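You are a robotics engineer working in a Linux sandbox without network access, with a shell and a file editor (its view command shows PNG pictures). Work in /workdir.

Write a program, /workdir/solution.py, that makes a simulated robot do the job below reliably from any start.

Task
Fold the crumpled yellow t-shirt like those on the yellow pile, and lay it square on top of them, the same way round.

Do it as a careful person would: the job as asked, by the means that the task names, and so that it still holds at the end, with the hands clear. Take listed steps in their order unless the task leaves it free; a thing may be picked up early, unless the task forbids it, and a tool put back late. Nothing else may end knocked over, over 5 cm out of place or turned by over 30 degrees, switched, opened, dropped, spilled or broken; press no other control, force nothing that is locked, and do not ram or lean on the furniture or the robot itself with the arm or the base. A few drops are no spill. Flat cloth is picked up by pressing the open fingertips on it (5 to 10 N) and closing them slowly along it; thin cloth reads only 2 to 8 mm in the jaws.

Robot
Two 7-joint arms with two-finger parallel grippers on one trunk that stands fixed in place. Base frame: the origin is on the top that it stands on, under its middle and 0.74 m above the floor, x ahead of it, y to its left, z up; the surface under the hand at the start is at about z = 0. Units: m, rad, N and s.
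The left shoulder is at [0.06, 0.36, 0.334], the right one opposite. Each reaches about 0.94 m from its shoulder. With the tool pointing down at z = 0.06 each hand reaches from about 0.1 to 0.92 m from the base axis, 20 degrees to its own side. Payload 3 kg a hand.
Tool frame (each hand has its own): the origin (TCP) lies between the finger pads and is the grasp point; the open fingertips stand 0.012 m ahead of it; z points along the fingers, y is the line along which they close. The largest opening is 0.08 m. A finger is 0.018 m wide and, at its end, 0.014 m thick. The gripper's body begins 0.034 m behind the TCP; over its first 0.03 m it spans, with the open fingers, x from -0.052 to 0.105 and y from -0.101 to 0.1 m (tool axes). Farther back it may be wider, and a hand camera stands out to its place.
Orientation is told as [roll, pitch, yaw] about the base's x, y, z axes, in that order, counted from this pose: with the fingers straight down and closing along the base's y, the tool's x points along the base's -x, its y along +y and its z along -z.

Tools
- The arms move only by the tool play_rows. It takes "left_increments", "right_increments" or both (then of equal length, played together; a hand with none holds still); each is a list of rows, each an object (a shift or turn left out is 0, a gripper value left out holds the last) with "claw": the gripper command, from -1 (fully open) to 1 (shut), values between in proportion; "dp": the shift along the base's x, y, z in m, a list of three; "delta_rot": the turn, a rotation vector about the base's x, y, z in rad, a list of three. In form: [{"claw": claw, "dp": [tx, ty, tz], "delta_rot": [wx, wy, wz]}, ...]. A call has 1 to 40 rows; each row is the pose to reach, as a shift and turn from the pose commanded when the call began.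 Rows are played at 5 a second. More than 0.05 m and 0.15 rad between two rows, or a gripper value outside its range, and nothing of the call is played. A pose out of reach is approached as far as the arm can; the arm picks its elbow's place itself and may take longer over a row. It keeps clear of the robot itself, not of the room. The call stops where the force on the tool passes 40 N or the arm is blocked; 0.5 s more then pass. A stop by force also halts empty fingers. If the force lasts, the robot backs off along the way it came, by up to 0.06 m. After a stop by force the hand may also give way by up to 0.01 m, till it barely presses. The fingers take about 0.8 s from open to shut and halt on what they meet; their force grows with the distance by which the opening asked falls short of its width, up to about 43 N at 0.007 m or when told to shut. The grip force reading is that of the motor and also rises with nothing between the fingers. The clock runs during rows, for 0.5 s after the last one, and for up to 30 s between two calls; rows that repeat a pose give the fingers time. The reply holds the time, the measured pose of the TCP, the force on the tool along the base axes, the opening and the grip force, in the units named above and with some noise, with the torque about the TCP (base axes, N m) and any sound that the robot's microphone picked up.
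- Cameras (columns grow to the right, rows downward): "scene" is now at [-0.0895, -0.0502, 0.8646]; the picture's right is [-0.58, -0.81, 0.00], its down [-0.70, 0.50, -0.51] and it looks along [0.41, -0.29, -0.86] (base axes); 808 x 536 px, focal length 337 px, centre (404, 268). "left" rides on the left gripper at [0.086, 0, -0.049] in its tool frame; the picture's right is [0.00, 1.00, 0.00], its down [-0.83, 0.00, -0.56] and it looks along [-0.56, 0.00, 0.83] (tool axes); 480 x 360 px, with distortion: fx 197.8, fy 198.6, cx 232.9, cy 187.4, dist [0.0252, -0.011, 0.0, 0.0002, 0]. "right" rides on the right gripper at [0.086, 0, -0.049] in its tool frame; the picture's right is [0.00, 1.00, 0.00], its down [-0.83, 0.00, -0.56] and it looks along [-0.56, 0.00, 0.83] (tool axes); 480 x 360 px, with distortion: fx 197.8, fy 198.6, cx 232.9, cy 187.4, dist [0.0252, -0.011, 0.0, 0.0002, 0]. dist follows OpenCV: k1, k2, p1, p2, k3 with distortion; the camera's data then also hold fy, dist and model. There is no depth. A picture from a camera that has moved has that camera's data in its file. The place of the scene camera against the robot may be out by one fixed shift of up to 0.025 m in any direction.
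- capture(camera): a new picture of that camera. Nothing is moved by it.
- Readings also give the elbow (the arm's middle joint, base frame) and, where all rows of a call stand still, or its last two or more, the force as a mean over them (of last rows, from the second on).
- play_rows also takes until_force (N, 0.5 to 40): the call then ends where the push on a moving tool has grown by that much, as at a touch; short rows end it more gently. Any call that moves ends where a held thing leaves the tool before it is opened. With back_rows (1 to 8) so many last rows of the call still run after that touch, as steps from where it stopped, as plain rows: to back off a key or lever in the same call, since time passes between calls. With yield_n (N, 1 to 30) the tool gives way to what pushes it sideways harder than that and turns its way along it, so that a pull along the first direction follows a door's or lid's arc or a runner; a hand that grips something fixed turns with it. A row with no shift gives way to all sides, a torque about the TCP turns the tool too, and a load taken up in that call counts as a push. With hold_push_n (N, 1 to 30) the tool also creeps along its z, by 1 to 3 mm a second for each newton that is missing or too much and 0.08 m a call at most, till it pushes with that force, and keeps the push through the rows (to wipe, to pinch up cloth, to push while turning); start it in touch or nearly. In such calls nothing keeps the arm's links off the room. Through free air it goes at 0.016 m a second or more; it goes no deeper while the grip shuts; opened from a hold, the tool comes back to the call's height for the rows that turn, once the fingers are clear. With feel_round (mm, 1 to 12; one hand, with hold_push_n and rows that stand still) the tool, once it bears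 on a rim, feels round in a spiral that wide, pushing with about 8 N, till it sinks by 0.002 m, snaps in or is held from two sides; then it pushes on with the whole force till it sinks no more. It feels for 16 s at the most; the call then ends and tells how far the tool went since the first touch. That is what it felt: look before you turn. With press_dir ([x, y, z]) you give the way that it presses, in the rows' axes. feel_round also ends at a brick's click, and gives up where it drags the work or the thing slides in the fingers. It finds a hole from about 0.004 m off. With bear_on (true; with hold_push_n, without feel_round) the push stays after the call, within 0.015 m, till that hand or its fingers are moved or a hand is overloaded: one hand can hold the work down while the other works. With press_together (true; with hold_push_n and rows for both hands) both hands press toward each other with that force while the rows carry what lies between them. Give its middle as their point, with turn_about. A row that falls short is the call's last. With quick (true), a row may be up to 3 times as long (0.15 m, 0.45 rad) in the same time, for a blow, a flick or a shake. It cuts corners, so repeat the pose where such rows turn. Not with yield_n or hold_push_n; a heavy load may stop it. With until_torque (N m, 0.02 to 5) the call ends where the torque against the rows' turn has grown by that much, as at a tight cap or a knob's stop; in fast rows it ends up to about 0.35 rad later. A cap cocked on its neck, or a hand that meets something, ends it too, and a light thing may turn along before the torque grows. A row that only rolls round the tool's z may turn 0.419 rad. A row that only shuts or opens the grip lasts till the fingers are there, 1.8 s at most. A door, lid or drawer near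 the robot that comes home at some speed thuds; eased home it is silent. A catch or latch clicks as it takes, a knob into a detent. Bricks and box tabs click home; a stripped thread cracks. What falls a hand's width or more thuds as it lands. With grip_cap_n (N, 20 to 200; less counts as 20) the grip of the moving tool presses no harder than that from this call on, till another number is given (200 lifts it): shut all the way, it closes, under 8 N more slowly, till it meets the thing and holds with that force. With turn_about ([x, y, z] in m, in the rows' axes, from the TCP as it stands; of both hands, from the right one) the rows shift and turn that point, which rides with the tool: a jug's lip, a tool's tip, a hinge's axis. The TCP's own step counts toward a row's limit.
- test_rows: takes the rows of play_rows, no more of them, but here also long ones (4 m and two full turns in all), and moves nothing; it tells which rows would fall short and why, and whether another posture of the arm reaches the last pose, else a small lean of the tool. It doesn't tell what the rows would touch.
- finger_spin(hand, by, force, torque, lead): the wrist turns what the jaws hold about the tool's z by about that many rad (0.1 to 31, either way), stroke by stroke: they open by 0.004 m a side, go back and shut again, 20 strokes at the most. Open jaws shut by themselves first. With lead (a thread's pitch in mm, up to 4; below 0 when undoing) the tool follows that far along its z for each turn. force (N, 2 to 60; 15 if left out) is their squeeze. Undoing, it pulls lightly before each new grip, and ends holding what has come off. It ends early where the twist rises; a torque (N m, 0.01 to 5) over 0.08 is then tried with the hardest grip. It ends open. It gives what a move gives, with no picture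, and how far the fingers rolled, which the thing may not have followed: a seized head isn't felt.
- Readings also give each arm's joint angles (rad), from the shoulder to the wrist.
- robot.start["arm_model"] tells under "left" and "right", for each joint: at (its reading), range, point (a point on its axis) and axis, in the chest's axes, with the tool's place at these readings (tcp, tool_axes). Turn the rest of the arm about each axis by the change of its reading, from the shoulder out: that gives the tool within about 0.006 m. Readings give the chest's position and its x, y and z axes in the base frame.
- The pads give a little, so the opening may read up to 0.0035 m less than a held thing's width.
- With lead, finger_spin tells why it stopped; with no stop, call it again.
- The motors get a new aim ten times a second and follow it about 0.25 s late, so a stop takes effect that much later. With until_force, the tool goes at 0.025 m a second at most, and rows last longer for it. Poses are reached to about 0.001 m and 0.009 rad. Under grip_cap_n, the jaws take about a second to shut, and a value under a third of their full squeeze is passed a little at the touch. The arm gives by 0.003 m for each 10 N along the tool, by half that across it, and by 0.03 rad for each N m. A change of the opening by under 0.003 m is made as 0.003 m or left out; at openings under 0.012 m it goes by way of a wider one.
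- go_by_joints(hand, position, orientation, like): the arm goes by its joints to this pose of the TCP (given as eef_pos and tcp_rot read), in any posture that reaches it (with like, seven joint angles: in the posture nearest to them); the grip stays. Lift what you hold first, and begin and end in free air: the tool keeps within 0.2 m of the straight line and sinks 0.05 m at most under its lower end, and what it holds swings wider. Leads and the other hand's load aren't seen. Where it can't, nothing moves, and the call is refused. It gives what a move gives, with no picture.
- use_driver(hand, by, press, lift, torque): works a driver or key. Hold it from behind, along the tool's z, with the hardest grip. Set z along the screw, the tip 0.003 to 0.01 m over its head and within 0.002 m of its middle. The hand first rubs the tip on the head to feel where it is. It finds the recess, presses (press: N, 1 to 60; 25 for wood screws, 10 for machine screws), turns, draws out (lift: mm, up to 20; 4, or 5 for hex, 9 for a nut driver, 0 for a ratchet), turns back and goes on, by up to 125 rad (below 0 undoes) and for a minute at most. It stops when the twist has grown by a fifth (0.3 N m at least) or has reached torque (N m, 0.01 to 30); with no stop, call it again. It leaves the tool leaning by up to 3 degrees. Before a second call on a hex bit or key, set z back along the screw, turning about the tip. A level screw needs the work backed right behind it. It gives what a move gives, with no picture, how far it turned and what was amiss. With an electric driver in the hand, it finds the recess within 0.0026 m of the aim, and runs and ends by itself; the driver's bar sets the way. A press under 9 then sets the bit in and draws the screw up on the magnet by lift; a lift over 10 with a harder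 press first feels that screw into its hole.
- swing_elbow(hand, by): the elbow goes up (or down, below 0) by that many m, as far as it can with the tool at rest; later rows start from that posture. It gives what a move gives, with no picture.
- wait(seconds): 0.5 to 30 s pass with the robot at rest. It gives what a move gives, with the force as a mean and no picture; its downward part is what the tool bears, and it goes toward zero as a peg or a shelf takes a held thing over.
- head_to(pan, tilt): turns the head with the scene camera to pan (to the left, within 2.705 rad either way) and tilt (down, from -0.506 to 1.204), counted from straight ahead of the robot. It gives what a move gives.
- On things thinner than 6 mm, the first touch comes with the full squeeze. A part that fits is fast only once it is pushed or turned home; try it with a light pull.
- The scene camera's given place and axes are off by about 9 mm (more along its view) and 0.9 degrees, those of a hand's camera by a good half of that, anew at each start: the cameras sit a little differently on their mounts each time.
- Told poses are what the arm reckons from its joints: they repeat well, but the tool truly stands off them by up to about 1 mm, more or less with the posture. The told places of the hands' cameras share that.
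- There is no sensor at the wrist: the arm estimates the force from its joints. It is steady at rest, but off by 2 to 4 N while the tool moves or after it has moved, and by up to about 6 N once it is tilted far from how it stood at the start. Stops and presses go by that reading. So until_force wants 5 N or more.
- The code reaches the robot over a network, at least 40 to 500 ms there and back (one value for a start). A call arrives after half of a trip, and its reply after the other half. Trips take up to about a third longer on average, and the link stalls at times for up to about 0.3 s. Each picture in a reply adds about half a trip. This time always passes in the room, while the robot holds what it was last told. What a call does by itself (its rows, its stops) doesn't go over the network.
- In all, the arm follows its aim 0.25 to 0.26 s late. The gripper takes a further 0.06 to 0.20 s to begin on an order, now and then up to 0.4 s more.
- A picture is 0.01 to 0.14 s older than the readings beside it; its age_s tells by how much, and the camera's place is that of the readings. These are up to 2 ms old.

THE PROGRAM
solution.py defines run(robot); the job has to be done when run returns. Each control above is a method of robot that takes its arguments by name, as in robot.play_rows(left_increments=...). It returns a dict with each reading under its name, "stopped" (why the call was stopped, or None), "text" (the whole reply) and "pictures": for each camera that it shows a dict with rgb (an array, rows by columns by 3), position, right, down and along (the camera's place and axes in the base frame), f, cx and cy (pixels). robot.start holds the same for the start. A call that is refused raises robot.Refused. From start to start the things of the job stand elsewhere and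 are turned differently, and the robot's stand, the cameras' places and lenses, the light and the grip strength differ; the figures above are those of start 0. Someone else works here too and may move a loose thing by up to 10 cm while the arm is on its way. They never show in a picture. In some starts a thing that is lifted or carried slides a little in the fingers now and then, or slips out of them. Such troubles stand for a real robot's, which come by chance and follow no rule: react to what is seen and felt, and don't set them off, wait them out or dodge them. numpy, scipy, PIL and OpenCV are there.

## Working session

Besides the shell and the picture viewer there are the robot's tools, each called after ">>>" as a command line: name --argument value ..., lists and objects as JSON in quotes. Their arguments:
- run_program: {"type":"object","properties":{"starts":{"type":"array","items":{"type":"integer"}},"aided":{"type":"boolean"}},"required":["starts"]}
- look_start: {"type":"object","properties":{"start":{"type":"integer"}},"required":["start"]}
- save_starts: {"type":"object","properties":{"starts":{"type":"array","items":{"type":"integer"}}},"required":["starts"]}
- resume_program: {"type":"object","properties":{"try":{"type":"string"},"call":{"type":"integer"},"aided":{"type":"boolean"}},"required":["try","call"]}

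Start 0 reads:
clock: 0.0
left_eef_pos: [0.6432, -0.0252, 0.2732]
left_tcp_rot: [0.0, 0.0, 0.0]
left_ft_force: [0.0, 0.0, 0.0]
left_moment: [0.0, 0.0, 0.0]
left_width: 0.0799
left_gripper_force: 0.1
left_joint angles: [0.553, 0.518, 0.04, 1.489, -0.021, 1.134, 0.597]
left_elbow: [0.2532, 0.2369, 0.5681]
right_eef_pos: [0.3734, -0.5078, 0.3274]
right_tcp_rot: [0.0, 0.0, 0.0]
right_ft_force: [0.0, 0.0, 0.0]
right_moment: [0.0, 0.0, 0.0]
right_width: 0.0799
right_gripper_force: 0.1
right_joint angles: [-0.447, -0.634, 0.007, 2.681, 0.003, 1.093, -0.443]
right_elbow: [-0.0482, -0.307, 0.6379]
chest position: [0.0001, -0.0001, 0.334]
chest axes: [[1.0, 0.0, 0.0], [0.0, 1.0, 0.0], [0.0, 0.0, 1.0]]
head pan, tilt: [-0.62, 1.037]
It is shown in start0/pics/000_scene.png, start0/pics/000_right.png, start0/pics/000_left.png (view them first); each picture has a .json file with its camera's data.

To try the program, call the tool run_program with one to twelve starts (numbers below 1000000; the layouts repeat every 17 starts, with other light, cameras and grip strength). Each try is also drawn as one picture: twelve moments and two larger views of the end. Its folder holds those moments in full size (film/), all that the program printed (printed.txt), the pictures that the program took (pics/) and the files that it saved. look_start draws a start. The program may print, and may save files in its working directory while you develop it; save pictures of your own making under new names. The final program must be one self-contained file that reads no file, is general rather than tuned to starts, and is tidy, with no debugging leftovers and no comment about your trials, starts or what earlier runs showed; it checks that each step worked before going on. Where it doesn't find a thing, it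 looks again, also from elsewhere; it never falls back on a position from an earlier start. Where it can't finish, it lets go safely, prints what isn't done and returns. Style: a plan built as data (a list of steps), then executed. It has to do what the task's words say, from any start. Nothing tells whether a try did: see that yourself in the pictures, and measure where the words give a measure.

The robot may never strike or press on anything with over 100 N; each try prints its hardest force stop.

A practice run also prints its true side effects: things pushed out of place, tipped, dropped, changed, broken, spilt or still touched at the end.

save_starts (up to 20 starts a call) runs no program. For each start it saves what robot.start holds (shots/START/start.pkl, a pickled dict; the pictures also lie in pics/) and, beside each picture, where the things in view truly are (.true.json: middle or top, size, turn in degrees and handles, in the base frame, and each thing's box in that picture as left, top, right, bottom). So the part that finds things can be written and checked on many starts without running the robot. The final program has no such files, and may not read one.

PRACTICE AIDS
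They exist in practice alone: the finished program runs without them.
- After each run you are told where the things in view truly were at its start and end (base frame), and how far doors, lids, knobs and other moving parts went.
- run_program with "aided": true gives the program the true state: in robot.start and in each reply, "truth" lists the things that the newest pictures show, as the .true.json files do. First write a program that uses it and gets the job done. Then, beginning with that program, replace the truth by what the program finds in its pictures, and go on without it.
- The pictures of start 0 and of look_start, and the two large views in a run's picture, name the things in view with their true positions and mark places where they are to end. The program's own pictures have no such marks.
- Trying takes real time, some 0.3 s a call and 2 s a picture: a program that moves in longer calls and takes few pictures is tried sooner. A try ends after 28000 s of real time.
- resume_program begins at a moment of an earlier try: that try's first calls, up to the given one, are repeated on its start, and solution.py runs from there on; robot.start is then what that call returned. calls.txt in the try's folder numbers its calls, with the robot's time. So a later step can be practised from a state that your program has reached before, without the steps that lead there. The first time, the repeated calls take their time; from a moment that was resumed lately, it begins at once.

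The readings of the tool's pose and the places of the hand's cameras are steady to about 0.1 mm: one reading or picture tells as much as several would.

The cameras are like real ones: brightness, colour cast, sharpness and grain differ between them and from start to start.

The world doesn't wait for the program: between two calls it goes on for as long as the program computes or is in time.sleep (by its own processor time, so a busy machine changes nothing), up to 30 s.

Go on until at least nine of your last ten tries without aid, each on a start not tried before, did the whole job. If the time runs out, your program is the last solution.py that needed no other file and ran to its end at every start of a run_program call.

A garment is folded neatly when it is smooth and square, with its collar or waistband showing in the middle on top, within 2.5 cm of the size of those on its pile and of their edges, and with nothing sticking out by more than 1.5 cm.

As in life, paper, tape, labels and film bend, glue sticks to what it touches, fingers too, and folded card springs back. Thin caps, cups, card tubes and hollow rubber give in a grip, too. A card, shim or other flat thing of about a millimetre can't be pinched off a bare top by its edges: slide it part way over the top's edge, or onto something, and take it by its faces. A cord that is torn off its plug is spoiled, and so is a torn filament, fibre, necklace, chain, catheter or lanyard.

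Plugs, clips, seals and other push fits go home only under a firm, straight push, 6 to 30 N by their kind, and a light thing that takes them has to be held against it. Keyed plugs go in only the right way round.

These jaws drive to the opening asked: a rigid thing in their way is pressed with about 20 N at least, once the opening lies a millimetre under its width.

```bash
cd /workdir; ls -laR . | head -50; cat start0/pics/*.json; nproc; free -g; python3 -c "import cv2, scipy, numpy; print(cv2.__version__, scipy.__version__, numpy.__version__)"
```

```text
.:
total 16
drwxr-xr-x  4 agent agent 4096 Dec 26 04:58 .
drwxr-xr-x 22 root  root  4096 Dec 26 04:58 ..
drwxr-xr-x  2 agent agent 4096 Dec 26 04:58 pics
drwxr-xr-x  3 agent agent 4096 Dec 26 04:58 start0

./pics:
total 8
drwxr-xr-x 2 agent agent 4096 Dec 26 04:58 .
drwxr-xr-x 4 agent agent 4096 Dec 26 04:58 ..

./start0:
total 12
drwxr-xr-x 3 agent agent 4096 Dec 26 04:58 .
drwxr-xr-x 4 agent agent 4096 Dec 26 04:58 ..
drwxr-xr-x 2 agent agent 4096 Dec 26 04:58 pics

./start0/pics:
total 1048
drwxr-xr-x 2 agent agent   4096 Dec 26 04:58 .
drwxr-xr-x 3 agent agent   4096 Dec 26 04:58 ..
-rw-r--r-- 1 agent agent    271 Jan  1  1970 000_left.json
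-rw-r--r-- 1 agent agent 213921 Jan  1  1970 000_left.png
-rw-r--r-- 1 agent agent    269 Jan  1  1970 000_right.json
-rw-r--r-- 1 agent agent 236204 Jan  1  1970 000_right.png
-rw-r--r-- 1 agent agent    199 Jan  1  1970 000_scene.json
-rw-r--r-- 1 agent agent 596016 Jan  1  1970 000_scene.png
{"position": [0.5573, -0.0248, 0.3221], "right": [0.0009, 1.0, 0.0002], "down": [0.8275, -0.0009, 0.5616], "along": [0.5616, -0.0003, -0.8275], "f": 197.8, "cx": 232.9, "cy": 187.4, "fy": 198.6, "dist": [0.0252, -0.011, 0.0, 0.0002, 0], "model": "radial", "age_s": 0.031}{"position": [0.2873, -0.5075, 0.3766], "right": [0.0016, 1.0, -0.0], "down": [0.8273, -0.0013, 0.5617], "along": [0.5617, -0.0009, -0.8273], "f": 197.8, "cx": 232.9, "cy": 187.4, "fy": 198.6, "dist": [0.0252, -0.011, 0.0, 0.0002, 0], "model": "radial", "age_s": 0.044}{"position": [-0.0895, -0.0502, 0.8646], "right": [-0.5801, -0.8146, 0.0], "down": [-0.7014, 0.4995, -0.5085], "along": [0.4142, -0.295, -0.861], "f": 336.6, "cx": 404.0, "cy": 268.0, "age_s": 0.027}2
               total        used        free      shared  buff/cache   available
Mem:               3           0           3           0           0           3
Swap:              0           0           0
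4.12.0 1.16.1 2.3.5
```

View /workdir/start0/pics/000_scene.png

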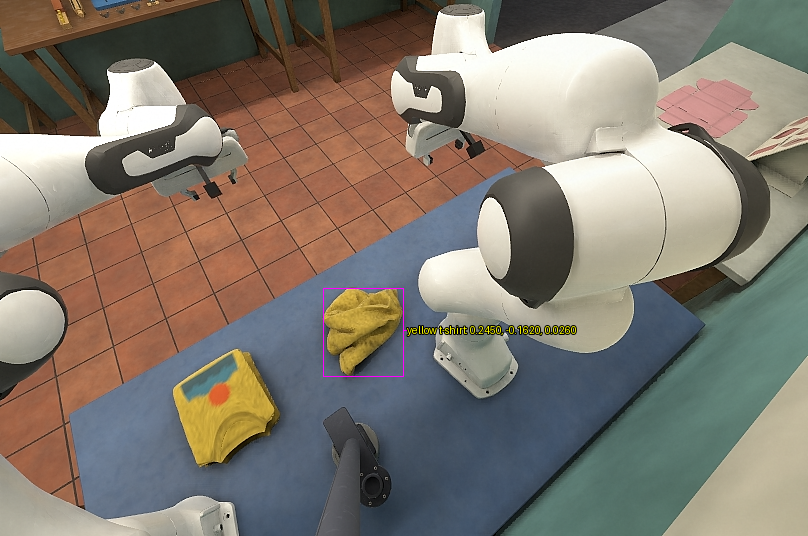

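View /workdir/start0/pics/000_left.png

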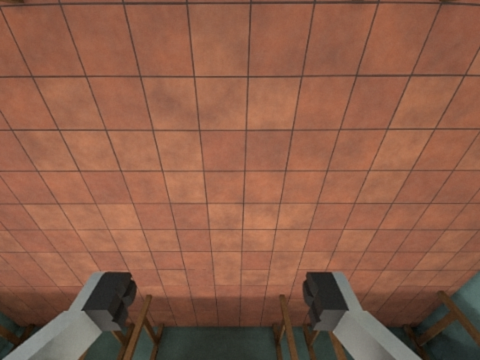

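View /workdir/start0/pics/000_right.png

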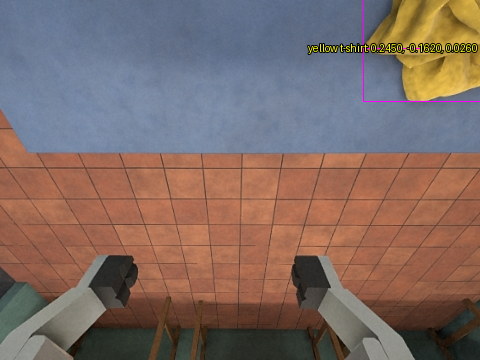

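>>> save_starts --starts '[0,1,2,3,4,5,6,7,8,9,10,11,12,13,14,15,16]'

```text
shots/0: start.pkl, pics/000_scene.true.json, pics/000_right.true.json, pics/000_left.true.json
shots/1: start.pkl, pics/000_scene.true.json, pics/000_right.true.json, pics/000_left.true.json
shots/2: start.pkl, pics/000_scene.true.json, pics/000_right.true.json, pics/000_left.true.json
shots/3: start.pkl, pics/000_scene.true.json, pics/000_right.true.json, pics/000_left.true.json
shots/4: start.pkl, pics/000_scene.true.json, pics/000_right.true.json, pics/000_left.true.json
shots/5: start.pkl, pics/000_scene.true.json, pics/000_right.true.json, pics/000_left.true.json
shots/6: start.pkl, pics/000_scene.true.json, pics/000_right.true.json, pics/000_left.true.json
shots/7: start.pkl, pics/000_scene.true.json, pics/000_right.true.json, pics/000_left.true.json
shots/8: start.pkl, pics/000_scene.true.json, pics/000_right.true.json, pics/000_left.true.json
shots/9: start.pkl, pics/000_scene.true.json, pics/000_right.true.json, pics/000_left.true.json
shots/10: start.pkl, pics/000_scene.true.json, pics/000_right.true.json, pics/000_left.true.json
shots/11: start.pkl, pics/000_scene.true.json, pics/000_right.true.json, pics/000_left.true.json
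shots/12: start.pkl, pics/000_scene.true.json, pics/000_right.true.json, pics/000_left.true.json
shots/13: start.pkl, pics/000_scene.true.json, pics/000_right.true.json, pics/000_left.true.json
shots/14: start.pkl, pics/000_scene.true.json, pics/000_right.true.json, pics/000_left.true.json
shots/15: start.pkl, pics/000_scene.true.json, pics/000_right.true.json, pics/000_left.true.json
shots/16: start.pkl, pics/000_scene.true.json, pics/000_right.true.json, pics/000_left.true.json
```

>>> look_start --start 1

```text
clock: 0.0
left_eef_pos: [0.5755, 0.1573, 0.3537]
left_tcp_rot: [0.0, 0.0, 0.0]
left_ft_force: [0.0, 0.0, 0.0]
left_moment: [0.0, 0.0, 0.0]
left_width: 0.08
left_gripper_force: 0.0
left_joint angles: [0.293, 0.003, 0.082, 2.007, 0.0, 1.131, 0.374]
left_elbow: [0.1379, 0.33, 0.65]
right_eef_pos: [0.5075, -0.3187, 0.3641]
right_tcp_rot: [0.0, 0.0, 0.0]
right_ft_force: [0.0, 0.0, 0.0]
right_moment: [0.0, 0.0, 0.0]
right_width: 0.08
right_gripper_force: 0.0
right_joint angles: [0.007, -0.321, 0.077, 2.33, 0.026, 1.131, 0.07]
right_elbow: [0.0381, -0.3539, 0.66]
chest position: [0.0001, 0.0, 0.3341]
chest axes: [[1.0, 0.0, 0.0], [0.0, 1.0, 0.0], [0.0, 0.0, 1.0]]
head pan, tilt: [-0.232, 1.11]
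pictures: runs/002_start1/pics/000_scene.png, runs/002_start1/pics/000_right.png, runs/002_start1/pics/000_left.png
```

```bash
cd /workdir; for i in 0 1 2 3 4 5 6 7 8 9 10 11 12 13 14 15 16; do echo $i; cat shots/$i/pics/000_scene.true.json; echo; done; python3 -c "
import pickle
d=pickle.load(open('shots/0/start.pkl','rb'))
for k,v in d.items():
    if k!='pictures': print(k, v)
print({k:(v if k!='rgb' else v.shape) for k,v in d['pictures']['scene'].items()})
"
python3 - <<'E'
import cv2, numpy as np
ims=[cv2.imread(f'/workdir/shots/{i}/pics/000_scene.png') for i in range(17)]
print([i.shape for i in ims])
ims=[cv2.resize(i,(606,402),interpolation=cv2.INTER_AREA) for i in ims]
ims.append(ims[0]*0)
for k in range(2):
    cv2.imwrite(f'/workdir/pics/all{k}.png',np.vstack([np.hstack(ims[9*k+3*r:9*k+3*r+3]) for r in range(3)]))
E
pip list 2>/dev/null; which gcc g++ cc clang
```

```text
0
{"time_s": 0.0, "things": [{"name": "yellow t-shirt", "centre": [0.245, -0.162, 0.026], "corners": [[0.356, -0.2, 0.005], [0.31, -0.085, 0.031], [0.148, -0.068, 0.007], [0.209, -0.27, 0.008]], "top_z": 0.073, "own_corners": [[0.227, -0.155, 0.001], [0.26, -0.213, 0.001], [0.281, -0.25, 0.005], [0.181, -0.087, 0.001]], "lies_open": 0.24, "neck": [0.243, -0.277, 0.001], "box": [323, 288, 403, 376]}]}
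1
{"time_s": 0.0, "things": [{"name": "yellow t-shirt", "centre": [0.228, -0.074, 0.026], "corners": [[0.334, -0.124, 0.005], [0.3, -0.004, 0.031], [0.141, 0.029, 0.007], [0.18, -0.178, 0.008]], "top_z": 0.073, "own_corners": [[0.211, -0.065, 0.001], [0.237, -0.127, 0.001], [0.255, -0.165, 0.005], [0.172, 0.007, 0.001]], "lies_open": 0.24, "neck": [0.214, -0.188, 0.001], "box": [354, 254, 454, 343]}]}
2
{"time_s": 0.0, "things": [{"name": "yellow t-shirt", "centre": [0.286, 0.19, 0.026], "corners": [[0.395, 0.147, 0.005], [0.354, 0.265, 0.031], [0.193, 0.288, 0.007], [0.245, 0.084, 0.008]], "top_z": 0.073, "own_corners": [[0.269, 0.198, 0.001], [0.299, 0.139, 0.001], [0.318, 0.101, 0.005], [0.225, 0.268, 0.001]], "lies_open": 0.24, "neck": [0.279, 0.076, 0.001], "box": [320, 272, 408, 331]}, {"name": "folded yellow t-shirt", "centre": [0.305, 0.605, 0.031], "size": [0.189, 0.229, 0.021], "yaw": 91.0, "tilt": 0, "foot_top_z": [0.021, 0.042], "box": [189, 251, 265, 310]}, {"name": "folded yellow t-shirt", "centre": [0.295, 0.601, 0.01], "size": [0.189, 0.229, 0.021], "yaw": 89.0, "tilt": 0, "foot_top_z": [-0.002, 0.022], "box": [252, 260, 270, 295]}]}
3
{"time_s": 0.0, "things": [{"name": "yellow t-shirt", "centre": [0.182, 0.085, 0.026], "corners": [[0.299, 0.085, 0.005], [0.218, 0.179, 0.031], [0.06, 0.141, 0.007], [0.184, -0.03, 0.008]], "top_z": 0.073, "own_corners": [[0.163, 0.086, 0.001], [0.213, 0.041, 0.001], [0.245, 0.014, 0.005], [0.097, 0.135, 0.001]], "lies_open": 0.24, "neck": [0.218, -0.024, 0.001], "box": [326, 229, 425, 330]}, {"name": "folded yellow t-shirt", "centre": [0.305, 0.505, 0.031], "size": [0.189, 0.229, 0.021], "yaw": 91.0, "tilt": 0, "foot_top_z": [0.021, 0.042], "box": [151, 178, 235, 233]}, {"name": "folded yellow t-shirt", "centre": [0.295,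 0.501, 0.01], "size": [0.189, 0.229, 0.021], "yaw": 89.0, "tilt": 0, "foot_top_z": [-0.002, 0.022], "box": [227, 186, 242, 240]}]}
4
{"time_s": 0.0, "things": [{"name": "yellow t-shirt", "centre": [0.218, -0.042, 0.026], "corners": [[0.334, -0.028, 0.005], [0.241, 0.055, 0.031], [0.089, -0.001, 0.007], [0.233, -0.156, 0.008]], "top_z": 0.073, "own_corners": [[0.199, -0.044, 0.001], [0.254, -0.082, 0.001], [0.289, -0.105, 0.005], [0.127, -0.004, 0.001]], "lies_open": 0.24, "neck": [0.267, -0.146, 0.001], "box": [358, 242, 453, 343]}, {"name": "folded yellow t-shirt", "centre": [0.305, 0.355, 0.031], "size": [0.189, 0.229, 0.021], "yaw": 91.0, "tilt": 0, "foot_top_z": [0.021, 0.042], "box": [179, 215, 264, 309]}]}
5
{"time_s": 0.0, "things": [{"name": "yellow t-shirt", "centre": [0.249, 0.113, 0.026], "corners": [[0.352, 0.057, 0.005], [0.325, 0.179, 0.031], [0.168, 0.221, 0.007], [0.195, 0.012, 0.008]], "top_z": 0.073, "own_corners": [[0.233, 0.123, 0.001], [0.255, 0.06, 0.001], [0.27, 0.021, 0.005], [0.198, 0.198, 0.001]], "lies_open": 0.24, "neck": [0.228, 0.0, 0.001], "box": [371, 263, 464, 325]}, {"name": "folded yellow t-shirt", "centre": [0.305, 0.455, 0.031], "size": [0.189, 0.229, 0.021], "yaw": 91.0, "tilt": 0, "foot_top_z": [0.021, 0.042], "box": [285, 215, 352, 276]}, {"name": "folded yellow t-shirt", "centre": [0.295, 0.451, 0.01], "size": [0.189, 0.229, 0.021], "yaw": 89.0, "tilt": 0, "foot_top_z": [-0.002, 0.022], "box": [333, 231, 355, 281]}]}
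6
{"time_s": 0.0, "things": [{"name": "yellow t-shirt", "centre": [0.211, 0.086, 0.026], "corners": [[0.326, 0.066, 0.005], [0.262, 0.173, 0.031], [0.1, 0.162, 0.007], [0.193, -0.027, 0.008]], "top_z": 0.073, "own_corners": [[0.192, 0.09, 0.001], [0.234, 0.038, 0.001], [0.261, 0.005, 0.005], [0.135, 0.149, 0.001]], "lies_open": 0.24, "neck": [0.227, -0.028, 0.001], "box": [380, 234, 477, 303]}, {"name": "folded yellow t-shirt", "centre": [0.305, 0.505, 0.031], "size": [0.189, 0.229, 0.021], "yaw": 91.0, "tilt": 0, "foot_top_z": [0.021, 0.042], "box": [258, 160, 333, 211]}, {"name": "folded yellow t-shirt", "centre": [0.295, 0.501, 0.01], "size": [0.189, 0.229, 0.021], "yaw": 89.0, "tilt": 0, "foot_top_z": [-0.002, 0.022], "box": [318, 179, 336, 214]}]}
7
{"time_s": 0.0, "things": [{"name": "yellow t-shirt", "centre": [0.228, 0.086, 0.026], "corners": [[0.345, 0.079, 0.005], [0.269, 0.178, 0.031], [0.109, 0.149, 0.007], [0.223, -0.029, 0.008]], "top_z": 0.073, "own_corners": [[0.209, 0.087, 0.001], [0.256, 0.04, 0.001], [0.287, 0.011, 0.005], [0.145, 0.14, 0.001]], "lies_open": 0.24, "neck": [0.258, -0.025, 0.001], "box": [342, 227, 422, 301]}, {"name": "folded yellow t-shirt", "centre": [0.305, 0.455, 0.031], "size": [0.189, 0.229, 0.021], "yaw": 91.0, "tilt": 0, "foot_top_z": [0.021, 0.042], "box": [223, 197, 290, 260]}, {"name": "folded yellow t-shirt", "centre": [0.295, 0.451, 0.01], "size": [0.189, 0.229, 0.021], "yaw": 89.0, "tilt": 0, "foot_top_z": [-0.002, 0.022], "box": [277, 205, 295, 266]}]}
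8
{"time_s": 0.0, "things": [{"name": "yellow t-shirt", "centre": [0.208, -0.048, 0.026], "corners": [[0.293, 0.005, 0.031], [0.145, 0.071, 0.007], [0.139, -0.14, 0.008], [0.301, -0.119, 0.005]], "top_z": 0.073, "own_corners": [[0.193, -0.036, 0.001], [0.206, -0.102, 0.001], [0.214, -0.143, 0.005], [0.17, 0.043, 0.001]], "lies_open": 0.24, "neck": [0.17, -0.157, 0.001], "box": [310, 250, 407, 334]}, {"name": "folded yellow t-shirt", "centre": [0.305, 0.355, 0.031], "size": [0.189, 0.229, 0.021], "yaw": 91.0, "tilt": 0, "foot_top_z": [0.021, 0.042], "box": [138, 267, 226, 368]}, {"name": "folded yellow t-shirt", "centre": [0.295, 0.351, 0.01], "size": [0.189, 0.229, 0.021], "yaw": 89.0, "tilt": 0, "foot_top_z": [-0.002, 0.022], "box": [157, 272, 232, 371]}]}
9
{"time_s": 0.0, "things": [{"name": "yellow t-shirt", "centre": [0.285, -0.027, 0.026], "corners": [[0.402, -0.037, 0.005], [0.329, 0.064, 0.031], [0.168, 0.04, 0.007], [0.277, -0.141, 0.008]], "top_z": 0.073, "own_corners": [[0.267, -0.025, 0.001], [0.312, -0.073, 0.001], [0.342, -0.103, 0.005], [0.204, 0.03, 0.001]], "lies_open": 0.24, "neck": [0.312, -0.139, 0.001], "box": [381, 236, 460, 312]}, {"name": "folded yellow t-shirt", "centre": [0.305, 0.355, 0.031], "size": [0.189, 0.229, 0.021], "yaw": 91.0, "tilt": 0, "foot_top_z": [0.021, 0.042], "box": [244, 223, 317, 294]}]}
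10
{"time_s": 0.0, "things": [{"name": "yellow t-shirt", "centre": [0.274, -0.002, 0.026], "corners": [[0.387, -0.036, 0.005], [0.336, 0.078, 0.031], [0.174, 0.087, 0.007], [0.242, -0.112, 0.008]], "top_z": 0.073, "own_corners": [[0.257, 0.004, 0.001], [0.291, -0.053, 0.001], [0.314, -0.088, 0.005], [0.207, 0.07, 0.001]], "lies_open": 0.24, "neck": [0.277, -0.117, 0.001], "box": [387, 216, 494, 293]}]}
11
{"time_s": 0.0, "things": [{"name": "yellow t-shirt", "centre": [0.234, -0.103, 0.026], "corners": [[0.35, -0.12, 0.005], [0.29, -0.019, 0.023], [0.121, -0.03, 0.007], [0.219, -0.217, 0.008]], "top_z": 0.073, "own_corners": [[0.216, -0.1, 0.001], [0.259, -0.151, 0.001], [0.286, -0.183, 0.005], [0.157, -0.042, 0.001]], "lies_open": 0.24, "neck": [0.254, -0.216, 0.001], "box": [274, 274, 371, 392]}]}
12
{"time_s": 0.0, "things": [{"name": "yellow t-shirt", "centre": [0.231, 0.118, 0.026], "corners": [[0.334, 0.062, 0.005], [0.307, 0.183, 0.031], [0.151, 0.227, 0.007], [0.177, 0.017, 0.008]], "top_z": 0.073, "own_corners": [[0.215, 0.128, 0.001], [0.237, 0.065, 0.001], [0.252, 0.026, 0.005], [0.18, 0.203, 0.001]], "lies_open": 0.24, "neck": [0.21, 0.005, 0.001], "box": [355, 238, 448, 299]}, {"name": "folded yellow t-shirt", "centre": [0.305, 0.455, 0.031], "size": [0.189, 0.229, 0.021], "yaw": 91.0, "tilt": 0, "foot_top_z": [0.021, 0.042], "box": [267, 188, 336, 253]}, {"name": "folded yellow t-shirt", "centre": [0.295, 0.451, 0.01], "size": [0.189, 0.229, 0.021], "yaw": 89.0, "tilt": 0, "foot_top_z": [-0.002, 0.022], "box": [315, 203, 339, 259]}]}
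13
{"time_s": 0.0, "things": [{"name": "yellow t-shirt", "centre": [0.19, 0.012, 0.026], "corners": [[0.298, -0.034, 0.005], [0.26, 0.084, 0.031], [0.1, 0.112, 0.007], [0.147, -0.094, 0.008]], "top_z": 0.073, "own_corners": [[0.173, 0.02, 0.001], [0.202, -0.041, 0.001], [0.22, -0.078, 0.005], [0.131, 0.091, 0.001]], "lies_open": 0.24, "neck": [0.18, -0.103, 0.001], "box": [424, 278, 537, 359]}, {"name": "folded yellow t-shirt", "centre": [0.305, 0.355, 0.031], "size": [0.189, 0.229, 0.021], "yaw": 91.0, "tilt": 0, "foot_top_z": [0.021, 0.042], "box": [342, 177, 429, 258]}, {"name": "folded yellow t-shirt", "centre": [0.295, 0.351, 0.01], "size": [0.189, 0.229, 0.021], "yaw": 89.0, "tilt": 0, "foot_top_z": [-0.002, 0.022], "box": [355, 206, 431, 265]}]}
14
{"time_s": 0.0, "things": [{"name": "yellow t-shirt", "centre": [0.222, 0.037, 0.026], "corners": [[0.335, 0.006, 0.006], [0.281, 0.118, 0.031], [0.118, 0.123, 0.007], [0.193, -0.074, 0.008]], "top_z": 0.073, "own_corners": [[0.204, 0.042, 0.001], [0.241, -0.013, 0.001], [0.264, -0.048, 0.005], [0.152, 0.107, 0.001]], "lies_open": 0.24, "neck": [0.228, -0.078, 0.001], "box": [400, 226, 495, 289]}, {"name": "folded yellow t-shirt", "centre": [0.305, 0.455, 0.031], "size": [0.189, 0.229, 0.021], "yaw": 91.0, "tilt": 0, "foot_top_z": [0.021, 0.042], "box": [288, 153, 357, 220]}, {"name": "folded yellow t-shirt", "centre": [0.295, 0.451, 0.01], "size": [0.189, 0.229, 0.021], "yaw": 89.0, "tilt": 0, "foot_top_z": [-0.002, 0.022], "box": [335, 173, 360, 227]}]}
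15
{"time_s": 0.0, "things": [{"name": "yellow t-shirt", "centre": [0.214, 0.126, 0.026], "corners": [[0.329, 0.105, 0.005], [0.266, 0.212, 0.031], [0.104, 0.204, 0.007], [0.194, 0.013, 0.008]], "top_z": 0.073, "own_corners": [[0.195, 0.13, 0.001], [0.236, 0.077, 0.001], [0.263, 0.045, 0.005], [0.139, 0.19, 0.001]], "lies_open": 0.24, "neck": [0.229, 0.012, 0.001], "box": [336, 276, 435, 351]}, {"name": "folded yellow t-shirt", "centre": [0.305, 0.555, 0.031], "size": [0.189, 0.229, 0.021], "yaw": 91.0, "tilt": 0, "foot_top_z": [0.021, 0.042], "box": [195, 213, 280, 269]}, {"name": "folded yellow t-shirt", "centre": [0.295, 0.551, 0.01], "size": [0.189, 0.229, 0.021], "yaw": 89.0, "tilt": 0, "foot_top_z": [-0.002, 0.022], "box": [264, 228, 285, 265]}]}
16
{"time_s": 0.0, "things": [{"name": "yellow t-shirt", "centre": [0.262, 0.241, 0.026], "corners": [[0.368, 0.19, 0.005], [0.335, 0.31, 0.031], [0.177, 0.345, 0.007], [0.213, 0.137, 0.008]], "top_z": 0.073, "own_corners": [[0.245, 0.25, 0.001], [0.271, 0.188, 0.001], [0.288, 0.149, 0.005], [0.207, 0.323, 0.001]], "lies_open": 0.24, "neck": [0.247, 0.127, 0.001], "box": [381, 222, 483, 300]}, {"name": "folded yellow t-shirt", "centre": [0.305, 0.655, 0.031], "size": [0.189, 0.229, 0.021], "yaw": 91.0, "tilt": 0, "foot_top_z": [0.021, 0.042], "box": [298, 135, 362, 195]}, {"name": "folded yellow t-shirt", "centre": [0.295, 0.651, 0.01], "size": [0.189, 0.229, 0.021], "yaw": 89.0, "tilt": 0, "foot_top_z": [-0.002, 0.022], "box": [331, 162, 364, 196]}]}
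stopped None
text clock: 0.0
left_eef_pos: [0.6432, -0.0252, 0.2732]
left_tcp_rot: [0.0, 0.0, 0.0]
left_ft_force: [0.0, 0.0, 0.0]
left_moment: [0.0, 0.0, 0.0]
left_width: 0.0799
left_gripper_force: 0.1
left_joint angles: [0.553, 0.518, 0.04, 1.489, -0.021, 1.134, 0.597]
left_elbow: [0.2532, 0.2369, 0.5681]
right_eef_pos: [0.3734, -0.5078, 0.3274]
right_tcp_rot: [0.0, 0.0, 0.0]
right_ft_force: [0.0, 0.0, 0.0]
right_moment: [0.0, 0.0, 0.0]
right_width: 0.0799
right_gripper_force: 0.1
right_joint angles: [-0.447, -0.634, 0.007, 2.681, 0.003, 1.093, -0.443]
right_elbow: [-0.0482, -0.307, 0.6379]
chest position: [0.0001, -0.0001, 0.334]
chest axes: [[1.0, 0.0, 0.0], [0.0, 1.0, 0.0], [0.0, 0.0, 1.0]]
head pan, tilt: [-0.62, 1.037]
clock 0.0
left_eef_pos [0.6432, -0.0252, 0.2732]
left_tcp_rot [0.0, 0.0, 0.0]
left_ft_force [0.0, 0.0, 0.0]
left_moment [0.0, 0.0, 0.0]
left_width 0.0799
left_gripper_force 0.1
left_joint angles [0.553, 0.518, 0.04, 1.489, -0.021, 1.134, 0.597]
left_elbow [0.2532, 0.2369, 0.5681]
right_eef_pos [0.3734, -0.5078, 0.3274]
right_tcp_rot [0.0, 0.0, 0.0]
right_ft_force [0.0, 0.0, 0.0]
right_moment [0.0, 0.0, 0.0]
right_width 0.0799
right_gripper_force 0.1
right_joint angles [-0.447, -0.634, 0.007, 2.681, 0.003, 1.093, -0.443]
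right_elbow [-0.0482, -0.307, 0.6379]
chest position [0.0001, -0.0001, 0.334]
chest axes [[1.0, 0.0, 0.0], [0.0, 1.0, 0.0], [0.0, 0.0, 1.0]]
head pan, tilt [-0.62, 1.037]
arm_model {'left': {'at': [0.5524, 0.51836, 0.03962, 1.48894, -0.02164, 1.13481, 0.59655], 'range': [[-2.86234, 2.86234], [-1.72788, 1.72788], [-2.86234, 2.86234], [0.10472, 3.03687], [-2.86234, 2.86234], [-0.57596, 3.12414], [-3.64774, 2.07694]], 'point': [[0.06, 0.36, 0.0], [0.06, 0.36, 0.0], [0.1933, 0.2778, 0.2745], [0.2525, 0.2375, 0.2337], [0.5704, 0.024, 0.1463], [0.5704, 0.024, 0.1463], [0.6432, -0.0254, 0.0393]], 'axis': [[0.0, 0.0, -1.0], [0.5248, 0.8512, 0.0], [-0.4217, 0.26, -0.8686], [0.5537, 0.8325, -0.0196], [-0.7501, 0.5088, 0.4224], [0.5613, 0.8276, -0.0001], [0.0001, 0.0001, 1.0]], 'slides': [False, False, False, False, False, False, False], 'tcp': [0.6432, -0.0254, -0.0607], 'tool_axes': [[-1.0, -0.0006, 0.0001], [-0.0006, 1.0, -0.0001], [-0.0001, -0.0001, -1.0]]}, 'right': {'at': [-0.4475, -0.63303, 0.00681, 2.68152, 0.00401, 1.09327, -0.44401], 'range': [[-2.86234, 2.86234], [-1.72788, 1.72788], [-2.86234, 2.86234], [0.10472, 3.03687], [-2.86234, 2.86234], [-0.57596, 3.12414], [-3.64774, 2.07694]], 'point': [[0.06, -0.36, 0.0], [0.06, -0.36, 0.0], [-0.1085, -0.2791, 0.2548], [-0.0483, -0.3074, 0.3036], [0.294, -0.4699, 0.2004], [0.294, -0.4699, 0.2004], [0.3734, -0.5077, 0.0933]], 'axis': [[0.0, 0.0, 1.0], [0.4328, 0.9015, 0.0], [-0.5334, 0.2561, 0.8062], [0.4278, 0.9038, -0.004], [0.8019, -0.3816, -0.4597], [0.4295, 0.9031, -0.0005], [-0.0004, -0.0003, -1.0]], 'slides': [False, False, False, False, False, False, False], 'tcp': [0.3734, -0.5077, -0.0067], 'tool_axes': [[-1.0, -0.0001, 0.0004], [-0.0001, 1.0, -0.0003], [-0.0004, -0.0003, -1.0]]}}
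{'position': array([-0.0895, -0.0502,  0.8646]), 'right': array([-0.5801, -0.8146,  0.    ]), 'down': array([-0.7014,  0.4995, -0.5085]), 'along': array([ 0.4142, -0.295 , -0.861 ]), 'f': 336.6, 'cx': 404.0, 'cy': 268.0, 'age_s': 0.027, 'rgb': (536, 808, 3)}
[(536, 808, 3), (536, 808, 3), (536, 808, 3), (536, 808, 3), (536, 808, 3), (536, 808, 3), (536, 808, 3), (536, 808, 3), (536, 808, 3), (536, 808, 3), (536, 808, 3), (536, 808, 3), (536, 808, 3), (536, 808, 3), (536, 808, 3), (536, 808, 3), (536, 808, 3)]which: no gcc in (/usr/local/sbin:/usr/local/bin:/usr/sbin:/usr/bin:/sbin:/bin)
which: no g++ in (/usr/local/sbin:/usr/local/bin:/usr/sbin:/usr/bin:/sbin:/bin)
which: no cc in (/usr/local/sbin:/usr/local/bin:/usr/sbin:/usr/bin:/sbin:/bin)
which: no clang in (/usr/local/sbin:/usr/local/bin:/usr/sbin:/usr/bin:/sbin:/bin)
```

View /workdir/pics/all0.png

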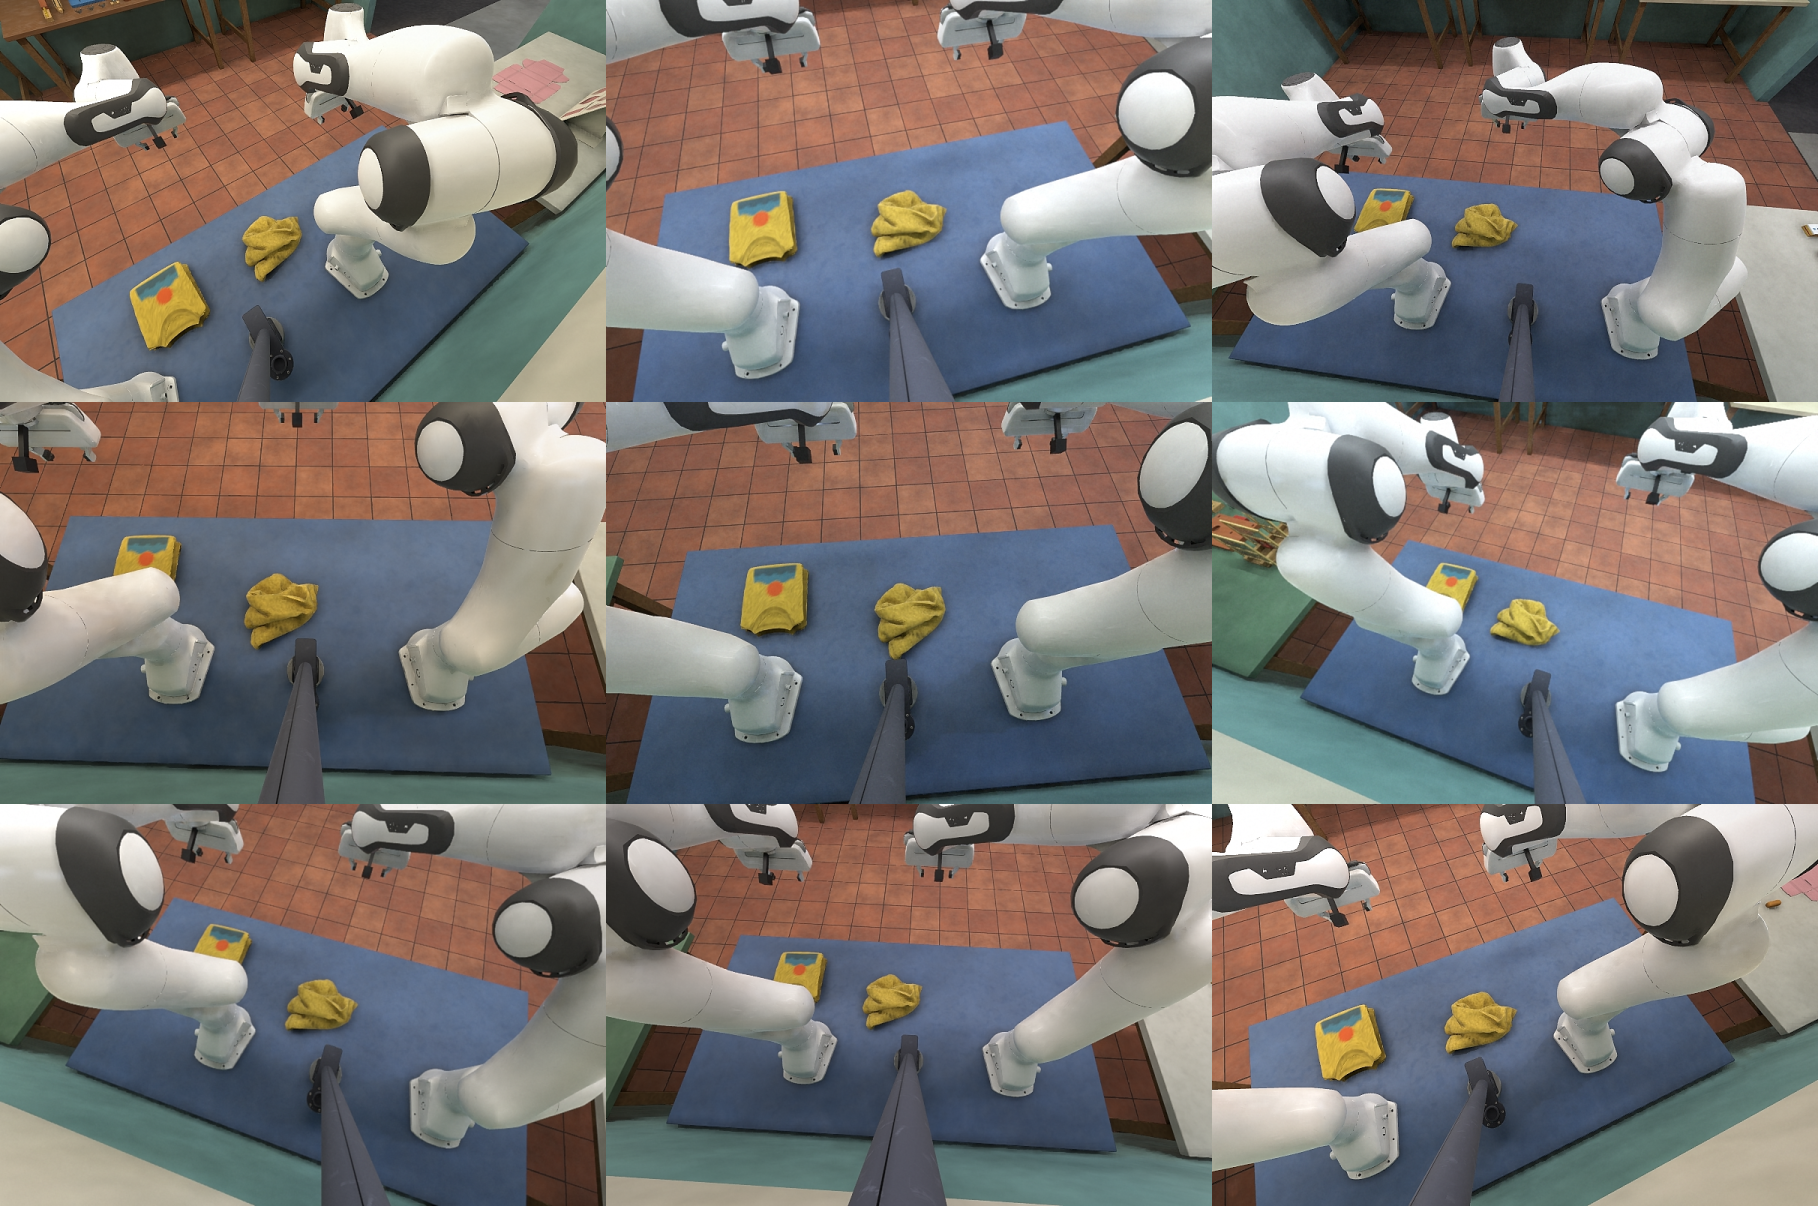

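View /workdir/pics/all1.png

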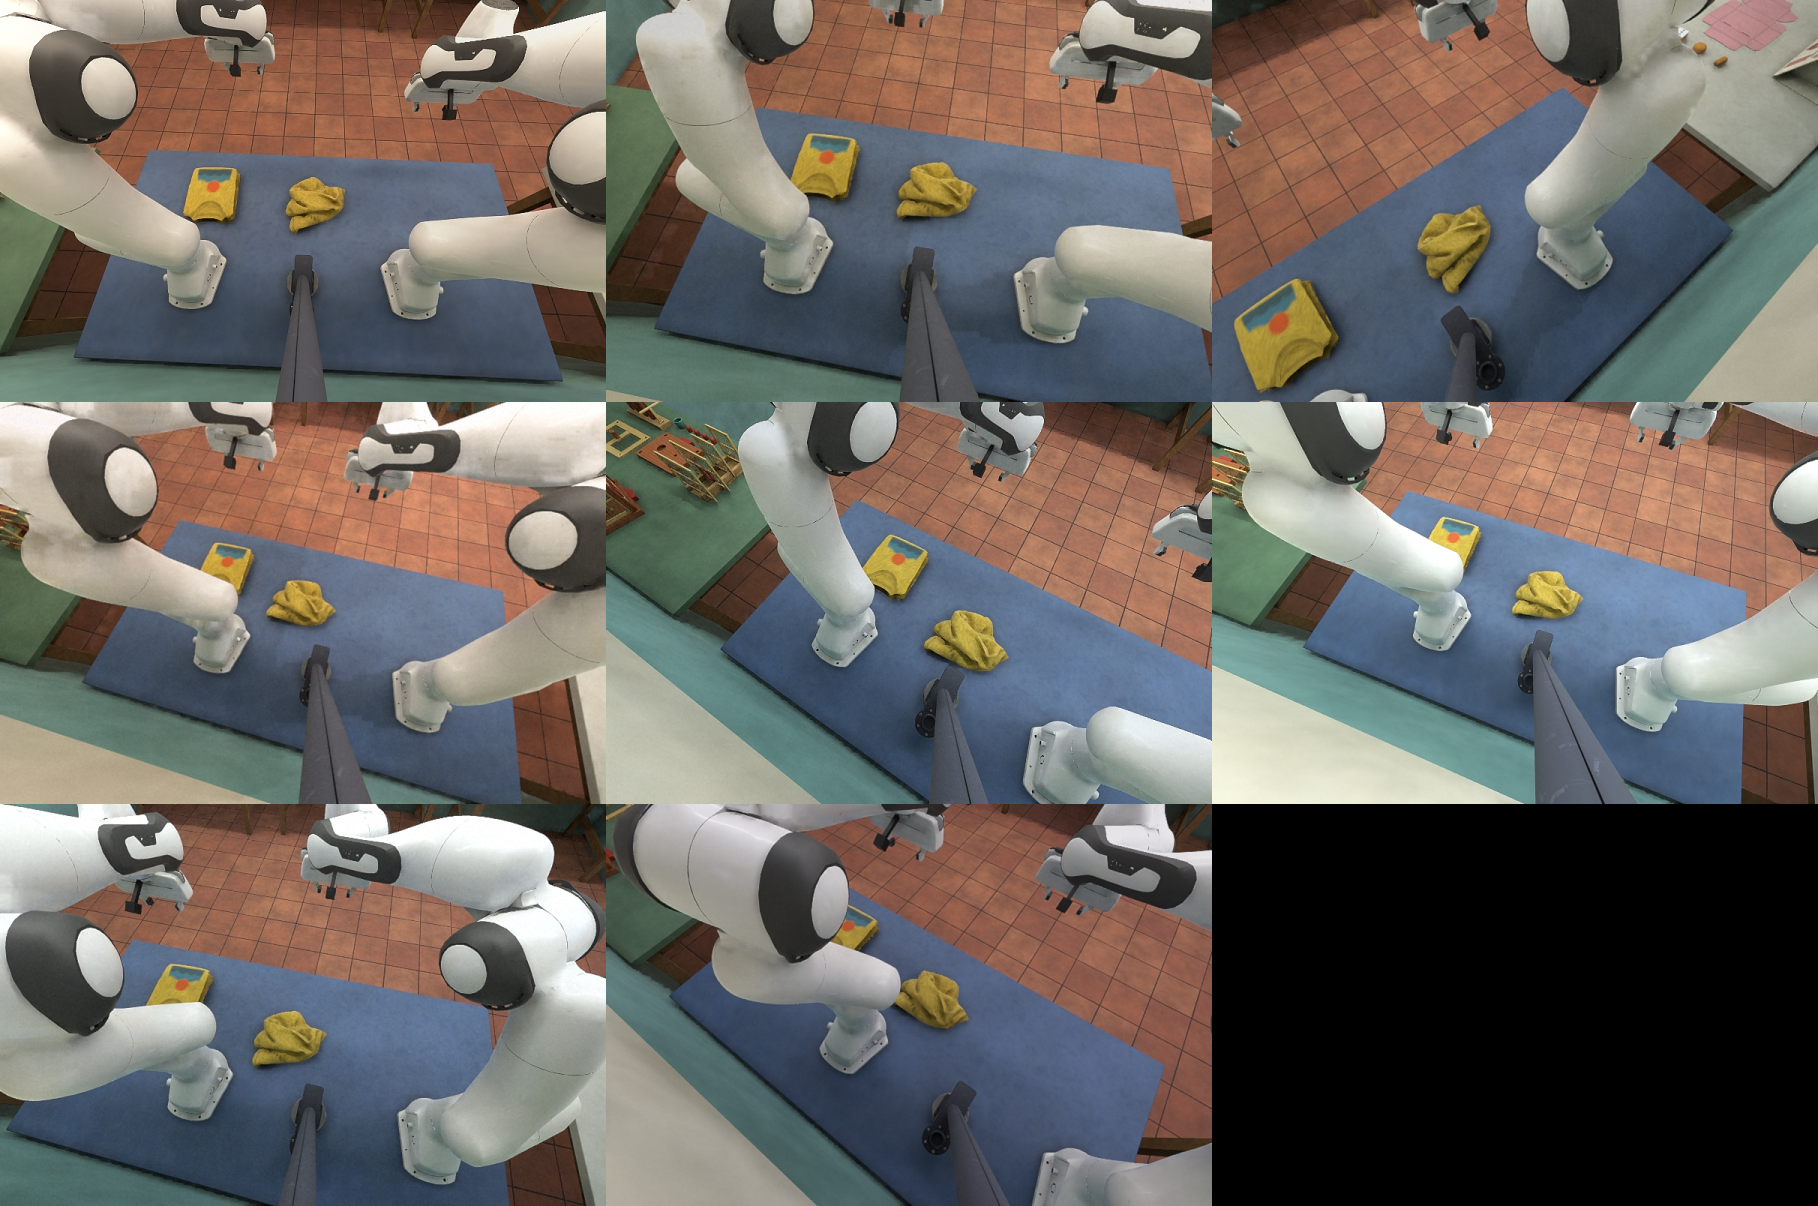

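```bash
cd /workdir; mkdir -p tools; cat > tools/vis.py <<'E'
import cv2, numpy as np, pickle, json
def project(cam, P):
    P=np.asarray(P,float); d=P-np.asarray(cam['position'])
    z=d@np.asarray(cam['along']); x=d@np.asarray(cam['right'])/z; y=d@np.asarray(cam['down'])/z
    if 'dist' in cam:
        k1,k2,p1,p2,k3=cam['dist']; r2=x*x+y*y; r2c=np.minimum(r2,3.0)
        k=1+k1*r2c+k2*r2c**2+k3*r2c**3
        x,y=x*k+2*p1*x*y+p2*(r2+2*x*x), y*k+p1*(r2+2*y*y)+2*p2*x*y
    u=cam['cx']+cam['f']*x; v=cam['cy']+cam.get('fy',cam['f'])*y
    u=np.where(z>0.01,u,-1e4)
    return np.stack([u,v],-1)
def ortho(cam, xr=(-0.35,0.55), yr=(-0.9,0.9), res=0.002, z=0.0, grid=True):
    xs=np.arange(xr[1],xr[0],-res); ys=np.arange(yr[1],yr[0],-res)
    X,Y=np.meshgrid(xs,ys,indexing='ij')
    uv=project(cam,np.stack([X,Y,X*0+z],-1)).astype(np.float32)
    im=cv2.remap(np.ascontiguousarray(cam['rgb'][...,::-1]),uv[...,0],uv[...,1],cv2.INTER_CUBIC)
    if grid:
        o=im.copy()
        for x in np.arange(np.ceil(xr[0]*10),np.floor(xr[1]*10)+1)/10:
            r=int(round((xr[1]-x)/res)); cv2.line(o,(0,r),(im.shape[1],r),(255,255,255),1); cv2.putText(im,f'{x:.1f}',(2,r-2),0,.4,(255,255,255));cv2.putText(o,f'{x:.1f}',(2,r-2),0,.4,(255,255,255))
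        for y in np.arange(np.ceil(yr[0]*10),np.floor(yr[1]*10)+1)/10:
            c=int(round((yr[1]-y)/res)); cv2.line(o,(c,0),(c,im.shape[0]),(255,255,255),1); cv2.putText(im,f'{y:.1f}',(c+2,12),0,.4,(255,255,255));cv2.putText(o,f'{y:.1f}',(c+2,12),0,.4,(255,255,255))
        im=cv2.addWeighted(im,.75,o,.25,0)
    return im
def load(png):
    c=json.load(open(png[:-4]+'.json')); c['rgb']=cv2.imread(png)[...,::-1]; return c
def tile(ims,n):
    h=max(i.shape[0] for i in ims); w=max(i.shape[1] for i in ims)
    ims=[cv2.copyMakeBorder(i,0,h-i.shape[0],0,w-i.shape[1],0) for i in ims]
    while len(ims)%n: ims.append(ims[0]*0)
    return np.vstack([np.hstack(ims[k:k+n]) for k in range(0,len(ims),n)])
E
cd tools; python3 - <<'E'
from vis import *
ims=[]
for i in [0,4,9,16]:
    d=pickle.load(open(f'../shots/{i}/start.pkl','rb')); ims.append(ortho(d['pictures']['scene'],yr=(-.9,1.0)))
cv2.imwrite('../pics/o.png',tile(ims,2))
for i in range(17):
    d=pickle.load(open(f'../shots/{i}/start.pkl','rb')); c=d['pictures']['scene']; print(i,c['position'],c['f'],d['head pan, tilt'],d['chest position'],d['left_eef_pos'],d['right_eef_pos'], d['pictures']['left']['f'], d['arm_model']['left']['point'][0])
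d=pickle.load(open(f'../shots/11/start.pkl','rb'));c=d['pictures']['scene']
a=ortho(c,xr=(.05,.45),yr=(-.3,.1),res=.0005,z=.02,grid=False)
d=pickle.load(open(f'../shots/1/start.pkl','rb'));c=d['pictures']['scene']
b=ortho(c,xr=(.1,.5),yr=(.1,.5),res=.0005,z=.04)
cv2.imwrite('../pics/o2.png',tile([b,a],2))
E
```

```text
0 [-0.0895 -0.0502  0.8646] 336.6 [-0.62, 1.037] [0.0001, -0.0001, 0.334] [0.6432, -0.0252, 0.2732] [0.3734, -0.5078, 0.3274] 197.8 [0.06, 0.36, 0.0]
1 [-0.083  -0.0182  0.8586] 383.5 [-0.232, 1.11] [0.0001, 0.0, 0.3341] [0.5755, 0.1573, 0.3537] [0.5075, -0.3187, 0.3641] 197.8 [0.06, 0.36, 0.0]
2 [-0.0745  0.0088  0.8642] 311.4 [0.103, 1.042] [-0.0001, -0.0001, 0.3338] [0.3802, 0.5538, 0.2839] [0.5989, 0.1046, 0.2689] 197.8 [0.06, 0.36, 0.0]
3 [-0.0951  0.0019  0.8491] 387.7 [0.03, 1.243] [0.0001, -0.0002, 0.3342] [0.4171, 0.5263, 0.3514] [0.6427, 0.0291, 0.2628] 197.8 [0.06, 0.36, 0.0]
4 [-0.0885 -0.0047  0.8533] 398.2 [-0.065, 1.182] [0.0, 0.0, 0.3339] [0.5126, 0.1477, 0.357] [0.5533, -0.3921, 0.3091] 197.8 [0.06, 0.36, 0.0]
5 [-0.0818  0.0231  0.8605] 305.9 [0.288, 1.087] [0.0001, -0.0001, 0.334] [0.5197, 0.447, 0.2628] [0.6487, -0.1605, 0.3441] 197.8 [0.06, 0.36, 0.0]
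6 [-0.0951  0.0213  0.8512] 335.4 [0.316, 1.211] [-0.0002, -0.0001, 0.3338] [0.455, 0.4943, 0.3187] [0.6007, 0.0542, 0.2669] 197.8 [0.06, 0.36, 0.0]
7 [-0.0904  0.0032  0.852 ] 306.1 [0.045, 1.201] [0.0002, -0.0, 0.334] [0.52, 0.4255, 0.3009] [0.557, -0.0569, 0.3083] 197.8 [0.06, 0.36, 0.0]
8 [-0.0939 -0.0284  0.8534] 348.0 [-0.405, 1.178] [0.0, -0.0, 0.3339] [0.5312, 0.1543, 0.2998] [0.4851, -0.3249, 0.2959] 197.8 [0.06, 0.36, 0.0]
9 [-0.085   0.0038  0.8556] 318.7 [0.051, 1.15] [-0.0, 0.0001, 0.3341] [0.6222, 0.2152, 0.3076] [0.513, -0.3794, 0.2827] 197.8 [0.06, 0.36, 0.0]
10 [-0.0885  0.0127  0.8539] 384.7 [0.176, 1.173] [0.0001, -0.0, 0.334] [0.6789, 0.1559, 0.2763] [0.4634, -0.3056, 0.3276] 197.8 [0.06, 0.36, 0.0]
11 [-0.0979 -0.0479  0.858 ] 397.7 [-0.656, 1.119] [-0.0001, 0.0, 0.3341] [0.6616, 0.2188, 0.2775] [0.5597, -0.4133, 0.3334] 197.8 [0.06, 0.36, 0.0]
12 [-0.0894  0.0181  0.854 ] 306.3 [0.251, 1.171] [-0.0001, 0.0, 0.334] [0.5271, 0.37, 0.3412] [0.5757, -0.0389, 0.2874] 197.8 [0.06, 0.36, 0.0]
13 [-0.095   0.0388  0.856 ] 354.5 [0.538, 1.145] [0.0, -0.0, 0.3342] [0.5909, 0.1987, 0.2848] [0.5265, -0.3212, 0.3152] 197.8 [0.06, 0.36, 0.0]
14 [-0.0977  0.0225  0.8499] 310.1 [0.346, 1.23] [0.0001, 0.0001, 0.3342] [0.5126, 0.4339, 0.3076] [0.6769, -0.1275, 0.3296] 197.8 [0.06, 0.36, 0.0]
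15 [-0.0832  0.0172  0.8583] 343.9 [0.22, 1.115] [-0.0001, -0.0002, 0.334] [0.4268, 0.519, 0.3352] [0.6144, 0.061, 0.311] 197.8 [0.06, 0.36, 0.0]
16 [-0.0977  0.0453  0.857 ] 369.8 [0.628, 1.131] [0.0, -0.0001, 0.334] [0.4357, 0.4648, 0.3651] [0.5972, 0.0491, 0.2886] 197.8 [0.06, 0.36, 0.0]
```

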